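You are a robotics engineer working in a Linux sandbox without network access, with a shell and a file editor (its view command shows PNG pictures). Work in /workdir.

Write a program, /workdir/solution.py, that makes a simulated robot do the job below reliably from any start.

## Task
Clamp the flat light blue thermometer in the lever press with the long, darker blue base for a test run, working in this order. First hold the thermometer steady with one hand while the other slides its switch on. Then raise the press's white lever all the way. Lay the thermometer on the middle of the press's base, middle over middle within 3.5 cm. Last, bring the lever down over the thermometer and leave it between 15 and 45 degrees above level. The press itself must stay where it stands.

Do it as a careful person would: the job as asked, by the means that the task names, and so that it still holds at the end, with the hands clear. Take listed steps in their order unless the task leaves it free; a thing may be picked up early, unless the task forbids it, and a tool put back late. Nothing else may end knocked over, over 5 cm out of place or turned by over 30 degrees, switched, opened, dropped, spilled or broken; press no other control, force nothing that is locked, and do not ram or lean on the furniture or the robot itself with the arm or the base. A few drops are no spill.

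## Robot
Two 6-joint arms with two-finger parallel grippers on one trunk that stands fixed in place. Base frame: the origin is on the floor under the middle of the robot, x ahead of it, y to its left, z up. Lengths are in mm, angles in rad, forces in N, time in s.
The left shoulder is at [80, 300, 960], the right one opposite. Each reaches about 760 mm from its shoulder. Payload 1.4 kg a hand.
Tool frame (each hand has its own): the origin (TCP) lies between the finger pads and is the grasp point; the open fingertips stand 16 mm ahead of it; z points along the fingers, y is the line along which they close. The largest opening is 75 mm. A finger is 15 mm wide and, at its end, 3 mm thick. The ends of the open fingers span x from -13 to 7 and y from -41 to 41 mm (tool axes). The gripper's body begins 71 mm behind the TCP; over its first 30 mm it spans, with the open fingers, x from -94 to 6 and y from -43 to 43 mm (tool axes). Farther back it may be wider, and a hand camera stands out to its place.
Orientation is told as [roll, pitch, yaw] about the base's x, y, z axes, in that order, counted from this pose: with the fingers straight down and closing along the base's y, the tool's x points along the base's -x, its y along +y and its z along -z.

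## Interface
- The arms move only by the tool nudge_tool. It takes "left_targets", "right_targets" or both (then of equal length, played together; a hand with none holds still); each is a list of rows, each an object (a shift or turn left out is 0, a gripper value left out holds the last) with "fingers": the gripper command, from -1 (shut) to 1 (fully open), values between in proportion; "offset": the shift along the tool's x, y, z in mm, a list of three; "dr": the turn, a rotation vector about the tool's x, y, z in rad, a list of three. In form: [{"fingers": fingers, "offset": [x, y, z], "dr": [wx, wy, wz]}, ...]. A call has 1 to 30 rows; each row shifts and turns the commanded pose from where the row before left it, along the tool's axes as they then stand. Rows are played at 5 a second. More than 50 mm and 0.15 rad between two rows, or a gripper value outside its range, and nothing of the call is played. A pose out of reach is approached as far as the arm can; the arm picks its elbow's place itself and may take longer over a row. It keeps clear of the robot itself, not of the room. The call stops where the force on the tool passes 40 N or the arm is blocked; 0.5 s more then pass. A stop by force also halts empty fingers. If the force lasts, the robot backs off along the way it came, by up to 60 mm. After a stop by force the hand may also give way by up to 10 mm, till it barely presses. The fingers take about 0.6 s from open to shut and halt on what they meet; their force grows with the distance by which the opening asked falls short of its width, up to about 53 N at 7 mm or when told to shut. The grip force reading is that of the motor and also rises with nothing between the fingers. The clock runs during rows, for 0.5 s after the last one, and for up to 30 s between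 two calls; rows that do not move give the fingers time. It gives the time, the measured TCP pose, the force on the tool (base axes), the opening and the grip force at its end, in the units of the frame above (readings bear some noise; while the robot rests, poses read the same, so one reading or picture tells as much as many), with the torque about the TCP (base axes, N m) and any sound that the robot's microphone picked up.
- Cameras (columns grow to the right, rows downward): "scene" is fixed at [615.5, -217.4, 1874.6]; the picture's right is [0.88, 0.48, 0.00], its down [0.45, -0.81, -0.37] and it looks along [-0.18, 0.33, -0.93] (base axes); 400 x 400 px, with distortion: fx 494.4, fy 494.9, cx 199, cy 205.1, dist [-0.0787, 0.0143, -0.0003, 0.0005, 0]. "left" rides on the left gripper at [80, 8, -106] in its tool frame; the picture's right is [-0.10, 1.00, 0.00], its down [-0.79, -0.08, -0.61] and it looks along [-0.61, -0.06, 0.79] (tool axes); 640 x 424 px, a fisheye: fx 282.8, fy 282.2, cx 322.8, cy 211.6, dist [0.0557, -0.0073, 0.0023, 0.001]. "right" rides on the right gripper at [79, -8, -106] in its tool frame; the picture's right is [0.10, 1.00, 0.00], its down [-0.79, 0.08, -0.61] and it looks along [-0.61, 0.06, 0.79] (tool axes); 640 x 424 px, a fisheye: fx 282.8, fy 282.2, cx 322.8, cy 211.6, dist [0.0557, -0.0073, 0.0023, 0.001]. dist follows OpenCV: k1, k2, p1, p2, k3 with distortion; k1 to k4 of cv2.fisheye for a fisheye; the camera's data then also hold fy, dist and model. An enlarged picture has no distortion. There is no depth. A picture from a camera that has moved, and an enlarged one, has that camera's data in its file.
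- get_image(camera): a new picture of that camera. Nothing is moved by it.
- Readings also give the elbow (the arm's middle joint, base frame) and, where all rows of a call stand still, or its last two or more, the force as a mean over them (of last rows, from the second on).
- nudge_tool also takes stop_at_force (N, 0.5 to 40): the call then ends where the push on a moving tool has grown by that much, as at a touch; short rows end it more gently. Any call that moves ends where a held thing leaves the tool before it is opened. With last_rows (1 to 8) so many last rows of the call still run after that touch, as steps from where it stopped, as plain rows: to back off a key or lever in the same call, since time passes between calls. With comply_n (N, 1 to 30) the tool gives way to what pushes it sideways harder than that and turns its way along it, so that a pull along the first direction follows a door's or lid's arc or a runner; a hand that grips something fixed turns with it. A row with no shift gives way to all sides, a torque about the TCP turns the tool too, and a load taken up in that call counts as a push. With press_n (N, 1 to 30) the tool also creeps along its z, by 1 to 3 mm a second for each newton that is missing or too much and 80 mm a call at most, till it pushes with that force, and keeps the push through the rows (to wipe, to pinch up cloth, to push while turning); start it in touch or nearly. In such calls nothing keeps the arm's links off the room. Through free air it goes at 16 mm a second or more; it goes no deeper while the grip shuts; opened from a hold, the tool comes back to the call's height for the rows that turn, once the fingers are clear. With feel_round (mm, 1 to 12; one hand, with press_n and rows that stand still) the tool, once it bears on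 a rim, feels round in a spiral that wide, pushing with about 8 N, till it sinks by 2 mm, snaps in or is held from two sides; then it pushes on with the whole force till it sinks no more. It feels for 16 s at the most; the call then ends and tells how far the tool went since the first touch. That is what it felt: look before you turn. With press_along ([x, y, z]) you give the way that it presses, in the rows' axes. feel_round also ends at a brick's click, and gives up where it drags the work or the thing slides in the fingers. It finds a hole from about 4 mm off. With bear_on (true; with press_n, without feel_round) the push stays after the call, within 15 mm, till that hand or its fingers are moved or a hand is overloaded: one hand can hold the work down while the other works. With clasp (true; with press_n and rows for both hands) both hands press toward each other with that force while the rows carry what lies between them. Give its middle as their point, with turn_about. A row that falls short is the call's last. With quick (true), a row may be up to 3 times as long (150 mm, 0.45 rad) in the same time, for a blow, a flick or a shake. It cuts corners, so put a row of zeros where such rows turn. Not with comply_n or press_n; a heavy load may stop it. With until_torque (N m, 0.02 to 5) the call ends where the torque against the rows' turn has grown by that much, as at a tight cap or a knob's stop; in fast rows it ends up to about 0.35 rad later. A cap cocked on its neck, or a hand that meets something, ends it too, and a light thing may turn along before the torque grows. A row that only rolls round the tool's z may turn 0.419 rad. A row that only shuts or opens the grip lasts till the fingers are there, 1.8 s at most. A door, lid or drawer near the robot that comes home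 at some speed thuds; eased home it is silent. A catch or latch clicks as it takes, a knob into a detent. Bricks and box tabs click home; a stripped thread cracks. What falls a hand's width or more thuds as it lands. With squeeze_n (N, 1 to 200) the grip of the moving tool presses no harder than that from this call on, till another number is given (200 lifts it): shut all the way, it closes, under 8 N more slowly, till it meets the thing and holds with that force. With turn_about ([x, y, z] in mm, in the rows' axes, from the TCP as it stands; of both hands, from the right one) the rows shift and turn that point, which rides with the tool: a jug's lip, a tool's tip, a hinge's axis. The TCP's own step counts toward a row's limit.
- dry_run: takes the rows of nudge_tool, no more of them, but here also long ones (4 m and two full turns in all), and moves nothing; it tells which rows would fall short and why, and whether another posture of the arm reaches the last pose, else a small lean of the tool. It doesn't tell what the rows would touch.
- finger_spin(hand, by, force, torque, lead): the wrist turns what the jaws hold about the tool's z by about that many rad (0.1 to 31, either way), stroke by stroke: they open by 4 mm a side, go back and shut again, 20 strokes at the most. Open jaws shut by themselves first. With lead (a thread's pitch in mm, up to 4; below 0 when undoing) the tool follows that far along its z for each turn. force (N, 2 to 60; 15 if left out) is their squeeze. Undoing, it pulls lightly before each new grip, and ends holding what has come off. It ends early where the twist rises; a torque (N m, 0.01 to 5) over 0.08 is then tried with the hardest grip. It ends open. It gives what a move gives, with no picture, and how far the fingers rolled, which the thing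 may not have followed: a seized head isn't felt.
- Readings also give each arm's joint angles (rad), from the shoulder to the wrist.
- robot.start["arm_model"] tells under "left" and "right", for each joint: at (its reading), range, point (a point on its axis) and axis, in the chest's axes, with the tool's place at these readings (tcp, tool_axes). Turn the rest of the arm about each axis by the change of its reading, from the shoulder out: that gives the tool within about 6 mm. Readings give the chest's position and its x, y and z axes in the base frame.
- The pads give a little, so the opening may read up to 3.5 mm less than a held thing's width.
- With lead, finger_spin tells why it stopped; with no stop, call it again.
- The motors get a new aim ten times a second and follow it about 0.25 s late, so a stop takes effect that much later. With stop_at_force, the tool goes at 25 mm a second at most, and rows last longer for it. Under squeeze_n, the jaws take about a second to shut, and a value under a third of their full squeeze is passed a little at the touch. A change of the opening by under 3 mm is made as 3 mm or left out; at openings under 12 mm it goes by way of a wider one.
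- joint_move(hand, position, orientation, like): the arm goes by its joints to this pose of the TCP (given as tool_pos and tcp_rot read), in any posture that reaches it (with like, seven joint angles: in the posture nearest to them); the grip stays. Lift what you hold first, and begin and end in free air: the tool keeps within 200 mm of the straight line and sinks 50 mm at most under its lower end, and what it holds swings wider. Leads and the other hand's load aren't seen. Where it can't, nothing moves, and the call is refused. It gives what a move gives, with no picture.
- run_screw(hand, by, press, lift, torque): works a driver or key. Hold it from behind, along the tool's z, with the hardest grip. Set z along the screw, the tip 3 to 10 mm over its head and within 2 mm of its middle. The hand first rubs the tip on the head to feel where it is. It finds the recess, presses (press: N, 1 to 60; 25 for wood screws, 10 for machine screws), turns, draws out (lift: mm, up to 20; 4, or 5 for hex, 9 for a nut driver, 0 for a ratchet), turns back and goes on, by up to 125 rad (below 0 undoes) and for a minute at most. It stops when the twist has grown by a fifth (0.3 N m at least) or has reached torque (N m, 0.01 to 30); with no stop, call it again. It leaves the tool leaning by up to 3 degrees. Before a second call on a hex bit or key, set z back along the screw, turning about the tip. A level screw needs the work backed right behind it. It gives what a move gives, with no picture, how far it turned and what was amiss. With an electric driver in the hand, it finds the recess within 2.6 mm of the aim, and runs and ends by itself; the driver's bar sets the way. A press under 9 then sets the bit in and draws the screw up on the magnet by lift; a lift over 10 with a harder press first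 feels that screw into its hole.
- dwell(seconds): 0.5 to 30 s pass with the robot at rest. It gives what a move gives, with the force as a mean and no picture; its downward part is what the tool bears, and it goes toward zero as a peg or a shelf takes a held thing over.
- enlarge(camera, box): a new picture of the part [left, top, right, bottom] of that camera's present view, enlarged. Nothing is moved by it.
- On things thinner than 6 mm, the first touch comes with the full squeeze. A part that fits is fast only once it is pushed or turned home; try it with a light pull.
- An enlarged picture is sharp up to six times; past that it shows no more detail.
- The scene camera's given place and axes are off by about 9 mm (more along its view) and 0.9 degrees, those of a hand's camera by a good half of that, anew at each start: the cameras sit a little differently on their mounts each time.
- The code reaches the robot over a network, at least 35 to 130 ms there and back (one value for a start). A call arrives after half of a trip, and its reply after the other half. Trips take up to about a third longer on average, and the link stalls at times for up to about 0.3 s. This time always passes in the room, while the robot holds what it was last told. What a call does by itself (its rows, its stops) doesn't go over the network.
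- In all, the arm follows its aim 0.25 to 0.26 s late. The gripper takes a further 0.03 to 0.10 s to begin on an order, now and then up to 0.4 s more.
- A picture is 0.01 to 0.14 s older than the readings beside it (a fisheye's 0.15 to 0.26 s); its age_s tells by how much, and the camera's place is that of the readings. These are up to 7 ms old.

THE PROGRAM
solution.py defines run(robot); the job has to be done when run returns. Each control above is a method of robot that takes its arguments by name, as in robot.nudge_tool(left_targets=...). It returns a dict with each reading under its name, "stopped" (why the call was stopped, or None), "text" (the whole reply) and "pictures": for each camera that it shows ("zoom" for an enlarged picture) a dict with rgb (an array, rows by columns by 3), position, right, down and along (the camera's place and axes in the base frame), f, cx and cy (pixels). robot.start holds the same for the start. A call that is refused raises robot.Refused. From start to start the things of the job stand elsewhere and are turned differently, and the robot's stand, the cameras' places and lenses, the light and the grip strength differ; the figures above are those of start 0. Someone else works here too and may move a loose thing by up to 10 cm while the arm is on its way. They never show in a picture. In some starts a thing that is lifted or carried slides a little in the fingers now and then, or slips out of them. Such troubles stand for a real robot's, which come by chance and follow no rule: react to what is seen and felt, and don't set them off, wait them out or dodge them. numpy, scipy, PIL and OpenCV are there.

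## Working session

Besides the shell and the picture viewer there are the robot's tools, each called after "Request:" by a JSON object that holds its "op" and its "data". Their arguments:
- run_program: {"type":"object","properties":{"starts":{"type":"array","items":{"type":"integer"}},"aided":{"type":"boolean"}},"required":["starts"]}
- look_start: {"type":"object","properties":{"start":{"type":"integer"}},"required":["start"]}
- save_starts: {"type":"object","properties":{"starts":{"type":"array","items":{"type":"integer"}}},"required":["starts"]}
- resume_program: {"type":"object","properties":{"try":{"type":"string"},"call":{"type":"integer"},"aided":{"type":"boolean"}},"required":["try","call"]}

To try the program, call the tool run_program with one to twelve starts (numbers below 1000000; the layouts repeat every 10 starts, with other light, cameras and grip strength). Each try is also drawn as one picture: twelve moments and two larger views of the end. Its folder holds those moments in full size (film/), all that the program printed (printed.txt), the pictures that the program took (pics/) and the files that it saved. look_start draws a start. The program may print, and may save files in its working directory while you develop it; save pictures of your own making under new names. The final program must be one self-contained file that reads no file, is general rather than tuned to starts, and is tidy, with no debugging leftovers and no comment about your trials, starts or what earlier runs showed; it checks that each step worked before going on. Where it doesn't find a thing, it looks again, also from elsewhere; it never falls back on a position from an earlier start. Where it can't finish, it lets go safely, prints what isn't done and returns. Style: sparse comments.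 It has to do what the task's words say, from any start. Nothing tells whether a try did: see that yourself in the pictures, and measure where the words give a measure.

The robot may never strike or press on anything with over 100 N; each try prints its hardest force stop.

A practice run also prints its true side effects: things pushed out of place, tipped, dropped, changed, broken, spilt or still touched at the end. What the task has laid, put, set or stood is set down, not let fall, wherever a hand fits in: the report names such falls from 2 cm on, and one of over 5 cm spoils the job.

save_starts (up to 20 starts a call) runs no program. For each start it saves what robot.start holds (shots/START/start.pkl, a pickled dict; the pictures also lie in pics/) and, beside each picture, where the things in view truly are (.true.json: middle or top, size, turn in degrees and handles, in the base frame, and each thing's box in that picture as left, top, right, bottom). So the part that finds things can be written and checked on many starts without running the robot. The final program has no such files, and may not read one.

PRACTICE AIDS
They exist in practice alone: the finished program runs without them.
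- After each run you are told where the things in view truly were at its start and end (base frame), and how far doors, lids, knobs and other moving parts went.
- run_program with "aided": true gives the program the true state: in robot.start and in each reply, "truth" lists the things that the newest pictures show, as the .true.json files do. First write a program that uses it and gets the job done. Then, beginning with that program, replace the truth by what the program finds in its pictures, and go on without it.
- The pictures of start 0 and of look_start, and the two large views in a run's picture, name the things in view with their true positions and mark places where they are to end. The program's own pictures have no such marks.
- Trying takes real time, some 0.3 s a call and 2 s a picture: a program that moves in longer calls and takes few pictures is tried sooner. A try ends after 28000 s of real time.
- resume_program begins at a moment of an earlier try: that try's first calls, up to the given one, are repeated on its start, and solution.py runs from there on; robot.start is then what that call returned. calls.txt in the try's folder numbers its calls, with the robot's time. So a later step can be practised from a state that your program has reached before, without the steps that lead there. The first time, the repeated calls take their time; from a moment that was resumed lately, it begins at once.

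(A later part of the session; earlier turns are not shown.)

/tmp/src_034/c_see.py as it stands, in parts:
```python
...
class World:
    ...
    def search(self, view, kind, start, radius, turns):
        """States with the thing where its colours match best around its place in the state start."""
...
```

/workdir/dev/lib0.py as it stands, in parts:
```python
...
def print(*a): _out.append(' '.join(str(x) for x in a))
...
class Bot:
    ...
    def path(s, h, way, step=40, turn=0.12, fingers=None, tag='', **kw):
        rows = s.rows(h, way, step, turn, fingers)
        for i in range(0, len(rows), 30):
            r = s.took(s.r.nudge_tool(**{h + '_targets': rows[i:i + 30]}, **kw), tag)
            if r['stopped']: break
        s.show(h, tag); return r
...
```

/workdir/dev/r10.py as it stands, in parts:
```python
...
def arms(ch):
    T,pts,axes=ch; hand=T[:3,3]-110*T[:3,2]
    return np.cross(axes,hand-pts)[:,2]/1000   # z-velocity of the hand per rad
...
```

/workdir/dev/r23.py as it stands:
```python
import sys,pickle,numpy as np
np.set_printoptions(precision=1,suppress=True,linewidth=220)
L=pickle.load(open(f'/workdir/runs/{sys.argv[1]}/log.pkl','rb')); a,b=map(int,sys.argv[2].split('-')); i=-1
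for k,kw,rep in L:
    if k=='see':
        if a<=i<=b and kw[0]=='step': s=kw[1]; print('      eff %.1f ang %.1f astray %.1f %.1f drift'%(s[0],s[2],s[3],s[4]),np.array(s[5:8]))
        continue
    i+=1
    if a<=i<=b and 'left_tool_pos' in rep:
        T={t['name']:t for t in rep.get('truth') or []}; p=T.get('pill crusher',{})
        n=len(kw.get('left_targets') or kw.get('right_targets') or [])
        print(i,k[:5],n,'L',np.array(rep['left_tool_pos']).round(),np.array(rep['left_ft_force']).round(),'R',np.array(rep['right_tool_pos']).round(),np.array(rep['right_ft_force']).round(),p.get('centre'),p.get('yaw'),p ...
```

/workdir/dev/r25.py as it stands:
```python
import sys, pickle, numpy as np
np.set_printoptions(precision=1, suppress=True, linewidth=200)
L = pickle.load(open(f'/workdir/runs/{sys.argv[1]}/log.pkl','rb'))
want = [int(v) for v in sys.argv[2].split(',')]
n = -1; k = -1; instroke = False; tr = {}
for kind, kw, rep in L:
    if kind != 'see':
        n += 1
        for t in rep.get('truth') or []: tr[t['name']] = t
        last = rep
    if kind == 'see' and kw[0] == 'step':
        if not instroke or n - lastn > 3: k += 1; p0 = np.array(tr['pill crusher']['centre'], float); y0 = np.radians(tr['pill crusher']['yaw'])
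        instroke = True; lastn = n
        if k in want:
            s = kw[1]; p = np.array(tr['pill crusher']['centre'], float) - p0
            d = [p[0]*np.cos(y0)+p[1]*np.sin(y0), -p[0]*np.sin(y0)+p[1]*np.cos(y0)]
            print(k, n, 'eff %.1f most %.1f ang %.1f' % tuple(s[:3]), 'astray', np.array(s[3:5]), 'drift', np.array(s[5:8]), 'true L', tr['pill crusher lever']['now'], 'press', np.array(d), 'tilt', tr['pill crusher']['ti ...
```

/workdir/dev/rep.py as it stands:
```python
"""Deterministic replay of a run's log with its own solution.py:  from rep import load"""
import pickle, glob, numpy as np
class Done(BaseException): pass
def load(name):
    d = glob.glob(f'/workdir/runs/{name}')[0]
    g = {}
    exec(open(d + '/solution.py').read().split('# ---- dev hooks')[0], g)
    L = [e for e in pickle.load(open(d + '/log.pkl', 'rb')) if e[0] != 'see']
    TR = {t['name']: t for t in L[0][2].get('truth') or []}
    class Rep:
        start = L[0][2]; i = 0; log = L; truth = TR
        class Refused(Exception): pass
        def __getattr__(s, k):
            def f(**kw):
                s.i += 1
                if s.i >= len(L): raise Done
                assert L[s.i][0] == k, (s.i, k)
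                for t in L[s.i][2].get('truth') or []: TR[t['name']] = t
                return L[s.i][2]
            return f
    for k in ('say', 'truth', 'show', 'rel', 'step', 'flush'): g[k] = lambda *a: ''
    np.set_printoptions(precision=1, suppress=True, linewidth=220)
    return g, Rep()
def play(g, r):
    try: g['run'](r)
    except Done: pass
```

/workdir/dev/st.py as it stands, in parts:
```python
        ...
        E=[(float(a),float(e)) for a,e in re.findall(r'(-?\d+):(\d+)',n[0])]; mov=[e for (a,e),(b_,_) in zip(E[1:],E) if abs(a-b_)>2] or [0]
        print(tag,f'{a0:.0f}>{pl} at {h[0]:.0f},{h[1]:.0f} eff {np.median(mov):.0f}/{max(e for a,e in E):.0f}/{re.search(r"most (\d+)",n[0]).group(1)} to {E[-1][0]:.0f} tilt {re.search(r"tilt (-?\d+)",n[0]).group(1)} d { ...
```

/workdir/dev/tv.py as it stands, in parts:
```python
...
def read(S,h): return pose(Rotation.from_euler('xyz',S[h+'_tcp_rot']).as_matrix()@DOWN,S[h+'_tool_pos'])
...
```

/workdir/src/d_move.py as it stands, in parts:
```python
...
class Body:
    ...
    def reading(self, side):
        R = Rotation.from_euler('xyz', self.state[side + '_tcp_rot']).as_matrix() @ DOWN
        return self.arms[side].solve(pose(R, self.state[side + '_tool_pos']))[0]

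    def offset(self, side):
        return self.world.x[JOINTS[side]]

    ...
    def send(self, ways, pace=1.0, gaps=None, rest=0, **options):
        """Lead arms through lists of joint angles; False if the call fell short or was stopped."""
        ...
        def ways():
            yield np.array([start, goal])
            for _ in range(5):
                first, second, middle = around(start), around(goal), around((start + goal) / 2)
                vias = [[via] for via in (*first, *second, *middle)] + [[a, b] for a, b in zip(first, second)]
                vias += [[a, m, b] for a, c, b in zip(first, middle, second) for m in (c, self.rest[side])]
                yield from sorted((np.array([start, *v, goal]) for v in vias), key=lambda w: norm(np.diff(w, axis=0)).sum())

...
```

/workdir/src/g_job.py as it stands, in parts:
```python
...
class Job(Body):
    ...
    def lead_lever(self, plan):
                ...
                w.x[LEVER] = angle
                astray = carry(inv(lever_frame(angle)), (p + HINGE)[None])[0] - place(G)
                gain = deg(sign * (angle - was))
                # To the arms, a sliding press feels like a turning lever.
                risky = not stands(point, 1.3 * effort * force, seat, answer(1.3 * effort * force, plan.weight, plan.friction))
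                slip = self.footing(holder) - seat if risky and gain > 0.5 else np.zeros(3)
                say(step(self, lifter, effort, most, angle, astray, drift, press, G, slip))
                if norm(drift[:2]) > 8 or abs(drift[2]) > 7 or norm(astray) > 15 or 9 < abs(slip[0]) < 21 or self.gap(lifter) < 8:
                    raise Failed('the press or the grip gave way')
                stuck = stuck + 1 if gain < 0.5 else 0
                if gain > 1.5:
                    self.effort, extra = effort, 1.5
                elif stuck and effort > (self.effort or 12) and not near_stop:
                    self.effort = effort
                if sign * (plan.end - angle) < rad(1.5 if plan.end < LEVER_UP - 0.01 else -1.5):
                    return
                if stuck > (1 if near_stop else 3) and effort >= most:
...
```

```bash
cd /workdir && sed -i "s/'tilt', tr\['pill crusher'\]\['tilt'\], /'yaw', tr['pill crusher']['yaw'], 'tilt', tr['pill crusher']['tilt'], /" dev/r25.py && python dev/r25.py 034_start270 1,2 | cut -c1-150 | sed 's/most [0-9.]* //'; python dev/r25.py 034_start240 1 | sed 's/most [0-9.]* //' | tail -8; grep -E "^STROKE|  grip|  hold" runs/034_start270/out.txt | sed 's/|T th.*pr /| pr /' | cut -c1-160 | sed -n 4,9p; python - <<'EOF'
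import glob,re,numpy as np
R=[]
for f in sorted(glob.glob('/workdir/runs/03[0-4]*/out.txt')+glob.glob('/workdir/runs/029*/out.txt')):
    leg=None
    for l in open(f):
        if l.startswith('LEG'): m=re.search(r'\((-?\d+),.*\[(.*)\]',l); leg=(int(m[1]),float(m[2].split()[2]))
        if l.startswith('  grasp'): z0=int(re.search(r'th -?\d+ -?\d+ (\d+)',l)[1])
        if l.startswith('  hover') and '|T' in l:
            m=re.search(r'th -?\d+ -?\d+ (\d+) y-?\d+ t(\d+)',l); base=leg[1]>886
            R.append((abs(leg[0]),base,int(m[1])-(905 if base else max(z0,891)),int(m[2])))
R=np.array(R); print(len(R))
for b in (0,1):
    S=R[R[:,1]==b]; low=S[:,2]-55*np.sin(np.radians(S[:,3])); print(b,len(S),'centre',np.percentile(S[:,2],[0,5,25,50,75,100]),'tilt',np.percentile(S[:,3],[50,90,100]),'lowest end',np.sort(low)[:8].round())
EOF
```

```text
1 125 eff 7.3 ang 19.6 astray [-0.4 -0.7] drift [ 0.4 -0.   0. ] true L 20.4 press [0. 0.] yaw -23.0 tilt 0 slip 0.0
1 126 eff 9.3 ang 19.8 astray [-0.4 -0.2] drift [ 0.4 -0.   0.3] true L 20.6 press [0. 0.] yaw -22.0 tilt 0 slip 0.0
1 127 eff 11.3 ang 20.2 astray [-0.5  0.1] drift [0.6 0.1 0.6] true L 21.1 press [0.9 0.4] yaw -22.0 tilt 1 slip 0.0
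1 128 eff 13.3 ang 20.4 astray [-0.5  0.1] drift [1.  0.  0.9] true L 21.4 press [0.5 1.3] yaw -22.0 tilt 1 slip 0.0
1 130 eff 15.3 ang 21.2 astray [-0.6  1.5] drift [ 1.1 -0.   1.3] true L 22.4 press [1.5 1.7] yaw -21.0 tilt 2 slip -9.3
2 157 eff 7.3 ang 21.3 astray [0.1 0.2] drift [-0.  -0.   0.2] true L 22.0 press [0. 0.] yaw -21.0 tilt 0 slip 0.0
2 158 eff 9.3 ang 21.6 astray [0.2 1.1] drift [-0.  -0.   0.3] true L 22.2 press [0.9 0.4] yaw -21.0 tilt 0 slip 0.0
2 159 eff 11.3 ang 21.3 astray [ 0.3 -0.1] drift [-0.  -0.   0.3] true L 22.3 press [0.9 0.4] yaw -21.0 tilt 0 slip 0.0
2 160 eff 13.3 ang 21.5 astray [0.1 0.2] drift [0.1 0.  0.3] true L 22.7 press [0.9 0.4] yaw -21.0 tilt 0 slip 0.0
2 161 eff 15.3 ang 22.0 astray [0.5 0.4] drift [0.1 0.  0.4] true L 23.3 press [0.6 1.3] yaw -20.0 tilt 0 slip 0.0
2 163 eff 17.3 ang 23.8 astray [0.8 1.1] drift [0.4 0.4 1. ] true L 25.5 press [0.8 3.5] yaw -19.0 tilt 1 slip -0.7
2 165 eff 16.6 ang 27.1 astray [0.2 1.3] drift [0.4 0.5 1.1] true L 28.5 press [1.4 4.8] yaw -18.0 tilt 1 slip -8.6
2 166 eff 15.9 ang 29.2 astray [0.7 1.5] drift [0.4 0.4 1. ] true L 30.9 press [1.  5.7] yaw -17.0 tilt 1 slip 0.0
2 167 eff 15.8 ang 32.0 astray [1.  2.8] drift [0.4 0.4 1.1] true L 33.7 press [1.  5.7] yaw -17.0 tilt 1 slip 0.0
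2 168 eff 15.8 ang 36.0 astray [-0.8  3.5] drift [0.4 0.5 1.3] true L 37.6 press [0.7 6.7] yaw -16.0 tilt 1 slip 0.0
2 170 eff 15.4 ang 40.4 astray [-1.   5.3] drift [0.7 0.3 0.9] true L 41.8 press [ 1.3 13.4] yaw -10.0 tilt 1 slip -1.5
1 230 eff 11.3 ang 20.2 astray [0.9 0.4] drift [ 0.4 -0.6 -0.1] true L 21.3 press [0.9 0.4] yaw -22.0 tilt 1 slip 0.0
1 231 eff 13.3 ang 20.8 astray [0.6 0.5] drift [ 0.6 -0.4  0.3] true L 21.7 press [1.9 0.7] yaw -21.0 tilt 1 slip 0.0
1 232 eff 13.7 ang 20.9 astray [1.  0.7] drift [ 0.6 -0.4  0.3] true L 22.0 press [1.9 0.7] yaw -21.0 tilt 1 slip 0.0
1 234 eff 15.7 ang 22.1 astray [0.9 1.5] drift [ 0.8 -0.6  0.6] true L 23.2 press [2.4 2.1] yaw -21.0 tilt 2 slip -1.3
1 236 eff 15.5 ang 31.2 astray [-8.9  0.4] drift [ 0.  -0.9 -0.5] true L 32.8 press [1.5 1.7] yaw -20.0 tilt 0 slip -0.5
1 237 eff 13.5 ang 34.0 astray [-7.6  0.3] drift [ 6.  -2.3  0.5] true L 34.9 press [8.2 1.1] yaw -18.0 tilt 1 slip 0.0
1 239 eff 14.0 ang 37.3 astray [-7.5  1.1] drift [ 6.1 -2.2  0.5] true L 38.0 press [8.7 2.4] yaw -18.0 tilt 1 slip -1.5
1 241 eff 14.2 ang 39.3 astray [-7.5  1.5] drift [ 6.1 -2.1  0.3] true L 40.2 press [8.3 3.4] yaw -17.0 tilt 1 slip -1.6
STROKE 20.57 [40r l21 h18 a5.7 s15 W18- sl40] [80l l17 h20 a3.0 s17 W26+ sl0] gz [ 0.7 -0.7  0.2] hz [ 0.   0.7 -0.7]
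  hold [-54.7   3.3  15.5 -55.2   2.5  17.6] [4.6, 1.1, 18.0] | pr 572 123 910 y-23 t0 L20.4
  grip 16.2 | pr 572 123 910 y-23 t0 L20.4
STROKE 22.38 [42r l20 h18 a6.8 s29 W20- sl40] [80l l17 h20 a3.7 s29 W26+ sl0] gz [ 0.7 -0.7  0.2] hz [-0.2  0.8 -0.5]
  hold [-68.2  -0.1  15.5 -67.5  -1.4  18. ] [-2.8, -1.0, 20.6] | pr 573 124 910 y-21 t0 L22.2
  grip 16.2 | pr 573 124 910 y-21 t0 L21.9
104
0 67 centre [ 0.   3.  14.  16.  16.5 20. ] tilt [1. 1. 4.] lowest end [ 0.  0.  0.  0.  9. 10. 10. 11.]
1 37 centre [-2.   3.2 12.  14.  18.  25. ] tilt [1.  2.8 5. ] lowest end [-7. -1.  0.  0.  4.  4.  6.  8.]
```

```bash
cd /workdir && cat > dev/r29.py <<'EOF'
import sys,re
for name in sys.argv[1:]:
    last=None; ctx=''; print('==',name)
    for l in open(f'/workdir/runs/{name}/out.txt'):
        if l.startswith(('LEG','STROKE','SWITCH','PUT')): ctx=l.split('|')[0].strip()[:38]
        m=re.search(r'pr (-?\d+) (-?\d+) -?\d+ y(-?\d+)',l)
        if m:
            v=[int(x) for x in m.groups()]
            if last is None or max(abs(a-b) for a,b in zip(v,last))>2: print('  ',ctx,'/',l.split()[0],v); last=v
EOF
python dev/r29.py 034_start240 034_start270; grep -A12 "^PUT" runs/034_start240/out.txt | grep -E "PUT|drag|hold" | sed 's/|T th.*pr /| pr /' | cut -c1-120 | head -14;  awk '/^STROKE/{k++} k==9||k==11' runs/034_start265/out.txt | grep -E "  n[0-9]|  hold" | sed 's/|T th.*//' | cut -c1-200
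```

```text
== 034_start240
    / SURVEY [572, 123, -22]
   STROKE 20.68 [40r l21 h18 a5.6 s15 W18 / END [581, 125, -16]
   STROKE 70.2 [80l l23 h20 a1.6 s42 W27+ / FAILED [589, 141, -5]
   PUT BACK [ -7.  -19.8   0. ] left 20 / drag [587, 134, -4]
   PUT BACK [ -7.  -19.8   0. ] left 20 / drag [584, 127, -2]
   STROKE 69.64 [80l l25 h20 a2.1 s28 W26 / END [591, 123, -3]
   STROKE 61.88 [32r l19 h24 a4.2 s50 W22 / hold [591, 126, -4]
   STROKE 61.88 [32r l19 h24 a4.2 s50 W22 / END [589, 131, 0]
== 034_start270
    / SURVEY [572, 123, -22]
   STROKE 22.38 [42r l20 h18 a6.8 s29 W20 / END [579, 138, -8]
   PUT BACK [ -5.5 -11.9   0. ] left 20.0 / drag [576, 131, -6]
   PUT BACK [ -5.5 -11.9   0. ] left 20.0 / drag [573, 124, -5]
   STROKE 60.58 [80l l24 h18 a3.7 s24 W25 / END [576, 124, -4]
   STROKE 80.0 [51r l15 h18 a4.1 s16 W21+ / END [576, 128, -4]
PUT BACK [ -7.  -19.8   0. ] left 20 | pr 589 141 910 y-5 t0 L69.8
  hold [-54.2   1.2  14.7 -54.1   0.4  18.9] [-3.4, 1.5, 19.4] | pr 589 141 910 y-5 t0 L69.7
  drag 0.28 0.59 | pr 589 141 910 y-5 t0 L69.7
  drag 0.31 0.23 | pr 589 141 910 y-5 t0 L69.7
  drag 0.31 9.09 | pr 587 134 910 y-4 t0 L69.7
  drag 0.32 18.88 | pr 584 127 910 y-2 t0 L69.7
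  hold [-73.1  16.   14.3 -73.5  17.1  16.9] [3.6, 2.1, 22.7] 
  n1 62:8 most 26 astray [ -2.6 -11.6] drift [23.3 10.8 -0.2] rot [ 0.2 -1.2  0.1] ft [13. 20.] tilt 0 dL -1 slip 0.0
  hold [-71.9  20.1  12.7 -70.8  21.6  15.1] [2.7, 1.6, 21.5] 
  n1 62:8 most 22 astray [ -4.2 -11.8] drift [24.  12.1 -0.4] rot [-0.4 -1.3  0.2] ft [13. 21.] tilt 0 dL -1 slip 0.0
```

```bash
cd /workdir && awk '/^STROKE/{k++} k==4' runs/034_start240/out.txt | sed 's/|T th.*pr /| pr /' | cut -c1-140 | head -11; awk '/^STROKE/{k++} k==9' runs/034_start265/out.txt | sed 's/|T th.*pr /| pr /' | cut -c1-140 | head -11
```

```text
STROKE 70.2 [80l l23 h20 a1.6 s42 W27+ sl0] gz [-0.3  0.5  0.8] hz [ 0.2 -0.6 -0.8]
  see 297 left press True (0.7, 126) moved [-1.4 -3.2  0.1] [-0.5  0.3 -0. ] at [592.7 121.4 875. ] -15.4 j70.2
  approach left True
  hold [-72.3  -0.3  17.1 -74.8   3.9  12.3] [2.6, -1.0, 28.1] | pr 581 124 910 y-15 t0 L70.2
  see 309 right press True (0.79, 49) moved [ 4.  -1.6  3. ] [ 0.2 -0.2 -0.6] at [592.9 121.5 874.9] -15.4 j70.2
  approach right True
  miss [ 13.6 -15.    0.7] [ 1.6  0.7  0.8  2.4 -3.8  1.4]
  see 319 left press False (0.19, 32) moved [ 0. -0. -0.] [-0.  0.  0.] at [592.9 121.5 874.9] -15.4 j70.2
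FAILED the right hand did not get to the press | pr 589 141 910 y-5 t0 L69.8
  see 324 scene press True (0.85, 169) moved [ 3.7 18.  -0.1] [-0.   0.  10.5] at [601.2 137.8 874.9] -4.9 j69.6
  see 324 scene press True (0.82, 162) moved [ 3.7 17.9 -0.1] [-0.   0.  10.5] at [601.2 137.8 874.9] -4.9 j69.6
STROKE 62.12 [42r l21 h22 a1.9 s18 W21- sl33] [32r l21 h30 a1.0 s44 W19- sl22] gz [-0.3  0.  -1. ] hz [ 0.5 -0.5 -0.7]
  see 570 right press True (0.75, 160) moved [-0.7 -1.7 -1. ] [-0.1 -0.  -0.3] at [552.5 139.8 875.1] 110.7 j62.1
  see 572 right press True (0.82, 164) moved [-0.6 -2.1  0.2] [-0.4  0.1 -0.2] at [552.5 139.7 875.1] 110.6 j62.1
  approach right True
  hold [-73.1  16.   14.3 -73.5  17.1  16.9] [3.6, 2.1, 22.7] | pr 542 145 910 y112 t0 L61.7
  see 579 left press True (0.72, 44) moved [  3.3 -13.5  -9.1] [-0.7 -0.9  1.1] at [552.7 139.7 874.9] 110.6 j62.1
  see 581 left press True (0.76, 49) moved [-2.6  1.6 -2.5] [ 0.1 -0.  -0.5] at [552.7 139.6 874.9] 110.5 j62.1
  approach left True
  grip 21.6 | pr 542 145 910 y112 t0 L61.6
  see 589 right press True (0.83, 149) moved [1.3 3.5 2.7] [ 0.2 -0.4  0.8] at [550.  138.9 874.9] 111.3 j62.1
  n1 62:8 most 26 astray [ -2.6 -11.6] drift [23.3 10.8 -0.2] rot [ 0.2 -1.2  0.1] ft [13. 20.] tilt 0 dL -1 slip 0.0
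```

```bash
cd /workdir && python dev/r23.py 034_start240 303-316 | sed 's/\.0//g; s/\. / /g' | cut -c1-130; python dev/r23.py 034_start265 586-591 | sed 's/\.0//g; s/\. / /g' | cut -c1-130; sed -n '/^STROKE 70.2 /,+6p' runs/034_start240/out.txt | grep -c see
```

```text
303 nudge 1 L [498 143 924.] [ 4  0 -0.] R [ 299 -304 1048.] [2 0 1.] [581, 124, 910] -15 0 70.2
304 nudge 2 L [500 143 920.] [ 2 -0  2.] R [ 299 -304 1048.] [2 0 1.] [581, 124, 910] -15 0 70.2
305 nudge 6 L [497 150 907.] [ 3 -1 28.] R [ 299 -304 1048.] [ 2 -0  1.] [581, 124, 910] -15 0 70.2
306 nudge 30 L [497 149 907.] [ 2 -1 27.] R [ 609 -197 1079.] [ 2 -1  1.] [581, 124, 910] -15 0 70.2
307 nudge 30 L [497 149 907.] [ 2 -1 28.] R [ 683  -29 1109.] [-8 -5  1.] [581, 124, 910] -15 0 70.1
308 nudge 11 L [497 150 907.] [ 5  0 28.] R [ 620   86 1069.] [ 2 -5  3.] [581, 125, 910] -14 0 69.9
310 nudge 16 L [502 151 906.] [ 1  1 26.] R [ 638  104 1076.] [-10 -13   2.] [589, 139, 910] -6 0 69.9
311 nudge 1 L [502 152 906.] [ 1  1 26.] R [ 639  106 1077.] [-2 -6 -2.] [589, 141, 910] -5 0 69.9
312 nudge 1 L [502 152 906.] [ 0  0 25.] R [ 639  106 1076.] [ 1 -2 -2.] [589, 141, 910] -5 0 69.9
313 nudge 1 L [502 152 906.] [ 2  0 26.] R [ 639  106 1076.] [5 2 1.] [589, 141, 910] -5 0 69.9
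314 nudge 1 L [502 152 906.] [ 1  1 26.] R [ 639  107 1076.] [-0 -4  2.] [589, 141, 910] -5 0 69.9
315 nudge 1 L [502 152 906.] [ 0  1 26.] R [ 639  107 1076.] [ 1 -3  2.] [589, 141, 910] -5 0 69.9
316 nudge 2 L [502 152 906.] [ 1  1 25.] R [ 640  103 1070.] [ 0 -0 -0.] [589, 141, 910] -5 0 69.9
586 nudge 1 L [ 554  152 1062.] [5 0 2.] R [550  69 902.] [-1  0 21.] [542, 145, 910] 112 0 61.6
587 nudge 1 L [ 554  152 1061.] [1 1 0.] R [550  69 902.] [ 1  0 22.] [542, 145, 910] 112 0 61.6
588 nudge 6 L [ 554  152 1061.] [ 0 -0  0.] R [550  69 902.] [-0  1 22.] [542, 145, 910] 112 0 61.6
590 nudge 9 L [ 554  150 1059.] [-5  5 10.] R [533  86 902.] [-3 -1 20.] [542, 145, 910] 112 0 61.5
      eff 8.2 ang 62.3 astray -2.6 -11.6 drift [23.3 10.8 -0.2]
591 nudge 5 L [ 554  153 1061.] [ 1 -1  1.] R [530  90 908.] [-1  0 10.] [542, 146, 910] 112 0 61.5
2
```

```bash
cd /workdir && cat > dev/r30.py <<'EOF'
import sys; sys.path.insert(0,'/workdir/dev')
from rep import *
import os
g, r = load(sys.argv[1]); a,b=map(int,sys.argv[2].split('-')); side=sys.argv[3]
Body=g['Body']; send=Body.send; D=lambda q: np.degrees(q).round().astype(int)
def spy(self, ways, *k, **kw):
    i0=r.i; ok = send(self, ways, *k, **kw)
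    if a<=r.i<=b and side in ways:
        W=np.array(ways[side])-self.offset(side)
        print(i0+1,r.i,'want',*D(W[[0,len(W)//2,-1]] if len(W)>2 else W),'aim',D(self.aim[side]),'read',D(self.reading(side)), flush=True)
    if r.i>=b: print('range',D(self.arms[side].low),D(self.arms[side].high),'offset',np.degrees(self.offset(side)),flush=True); os._exit(0)
    return ok
Body.send=spy
play(g,r)
EOF
(OMP_NUM_THREADS=1 timeout 575 python dev/r30.py 034_start240 306-311 right > /tmp/c1.txt 2>&1 & OMP_NUM_THREADS=1 timeout 575 python dev/r30.py 034_start265 575-590 right > /tmp/c2.txt 2>&1 & wait); cat /tmp/c1.txt /tmp/c2.txt | sed 's/  */ /g'
```

```text
306 308 want [ 34 58 56 -60 24 -32] [ 45 61 57 -56 22 -29] aim [ 45 61 57 -56 22 -29] read [ 42 59 58 -59 24 -30]
310 310 want [ 42 59 56 -58 24 -30] [ 43 62 50 -53 22 -29] [ 43 64 45 -48 21 -29] aim [ 43 64 45 -48 21 -29] read [ 42 64 46 -50 24 -30]
311 311 want [ 44 63 45 -47 20 -28] aim [ 44 63 45 -47 20 -28] read [ 42 63 45 -49 24 -29]
range [-148 -88 -12 -74 -88 -118] [173 118 161 102 88 118] offset [-0.6 -1.9 6. -7.9 -1.7 4.4]
575 575 want [ 30 57 33 47 -25 1] aim [ 30 57 33 47 -25 1] read [ 30 55 35 46 -25 1]
576 576 want [ 30 55 36 46 -25 1] [ 30 55 36 45 -25 1] [ 30 55 37 44 -25 1] aim [ 30 55 37 44 -25 1] read [ 30 55 37 43 -25 1]
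577 577 want [ 30 64 44 59 -17 -1] aim [ 30 64 44 59 -17 -1] read [ 30 55 39 43 -25 1]
590 590 want [ 32 64 45 58 -20 0] aim [ 32 64 45 58 -20 0] read [ 32 54 41 41 -27 2]
range [-148 -88 -12 -74 -88 -118] [173 118 161 102 88 118] offset [-1.9 0.9 0.2 0.5 -1.7 2.3]
```

```bash
cd /workdir && python - <<'EOF'
import re
s=open('dev/st.py').read()
s=s.replace("'!!'*any","re.search(r'gz (\\[.*?\\])',L[0]).group(1).replace('0.','.').replace('  ',' '), '!!'*any")
open('dev/st.py','w').write(s)
EOF
python dev/st.py 028,029,030,031,032,033,034 2>/dev/null | grep -v "031/265" > /tmp/all.txt; wc -l < /tmp/all.txt; awk '{for(i=1;i<=NF;i++) if($i=="d"){split($(i+1),a,","); if(a[3]>=4||a[3]<=-4) print}}' /tmp/all.txt | sed 's/ l[0-9]* h/ h/; s/ a[0-9.]* s[0-9]*//; s/ e grip gave way//' | cut -c1-110; echo; grep -E "/2.0 2[0-9]>|sl40" /tmp/all.txt | sed 's/ l[0-9]* h/ h/; s/ a[0-9.]* s[0-9]*//; s/ e grip gave way//' | grep -vE "03[34]/2[47]0" | cut -c1-110
```

```text
293
028/230 15>43r h18 W18- sl40 at -70,1 eff 13/13/23 to 42 tilt 1 d 1,10,8 [ .7 -.7 .2]  
032/262 59>80r h14 W18+ sl0 at -64,16 eff 23/24/24 to 82 tilt 0 d 12,-1,5 [-.3 -.2 -.9]  
033/240 20>40r h18 W18- sl40 at -52,0 eff 17/17/23 to 40 tilt 4 d 1,7,9 [ .7 -.7 .2]  
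033/240 79>70r h18 W19+ sl33 at -53,-19 eff 10/12/18 to 69 tilt 0 d -9,8,6 [ . -.5 .9]  
034/240 21>40r h18 W18- sl40 at -54,3 eff 14/16/24 to 39 tilt 2 d 9,4,6 [ .7 -.7 .2]  
034/240 62>32r h24 W22- sl33 at -73,-21 eff 14/15/18 to 33 tilt 0 d -2,5,4 [ .7 -.7 .2]  
034/270 22>42r h18 W20- sl40 at -68,-1 eff 16/17/23 to 40 tilt 1 d 1,15,13 [ .7 -.7 .2]  

028/230 15>43r h18 W18- sl40 at -70,1 eff 13/13/23 to 42 tilt 1 d 1,10,8 [ .7 -.7 .2]  
028/231 29>49r h10 W12- sl40 at -69,-5 eff 10/10/14 to 49 tilt 0 d 3,-1,-3 [ 1. -.1 .2]  
029/231 29>50r h10 W12- sl40 at -70,-5 eff 11/12/15 to 50 tilt 0 d 0,-4,-2 [ 1. -.1 .2]  
029/240 21>41r h16 W20- sl25 at -68,-15 eff 18/20/24 to 40 tilt 0 d -4,1,1 [ .9 -.5 -. ]  
030/250 0>10r h18 W18- sl40 at -68,-5 eff 17/17/27 to 11 tilt 0 d 1,-2,-2 [ .7 -.4 -.6]  
030/250 12>41r h18 W18- sl40 at -53,0 eff 14/15/22 to 41 tilt 0 d -1,1,0 [ .9 -.5 -. ]  
030/251 28>49r h12 W12- sl40 at -70,-7 eff 11/11/20 to 50 tilt 0 d 1,2,0 [.9 .1 .5]  
031/269 20>40r h24 W26- sl40 at -55,1 eff 17/17/24 to 40 tilt 0 d -1,0,0 [ .5 -.4 -.8]  
032/230 21>40r h16 W20- sl25 at -68,-0 eff 15/15/29 to 40 tilt 0 d -1,-0,1 [ .9 -.5 -. ]  
032/234 10>30r h20 W20- sl40 at -58,-1 eff 0/29/29 to 11 tilt 0 d 0,1,1 [ 1. -.1 -.2]  er did not give 
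033/250 20>40r h16 W20- sl25 at -67,-0 eff 14/14/24 to 40 tilt 0 d -1,-0,1 [ .9 -.5 -. ]  
034/265 60>80r h12 W16+ sl40 at -67,7 eff 16/17/28 to 67 tilt 0 d 10,3,3 [ .3 -.2 -.9]  
```

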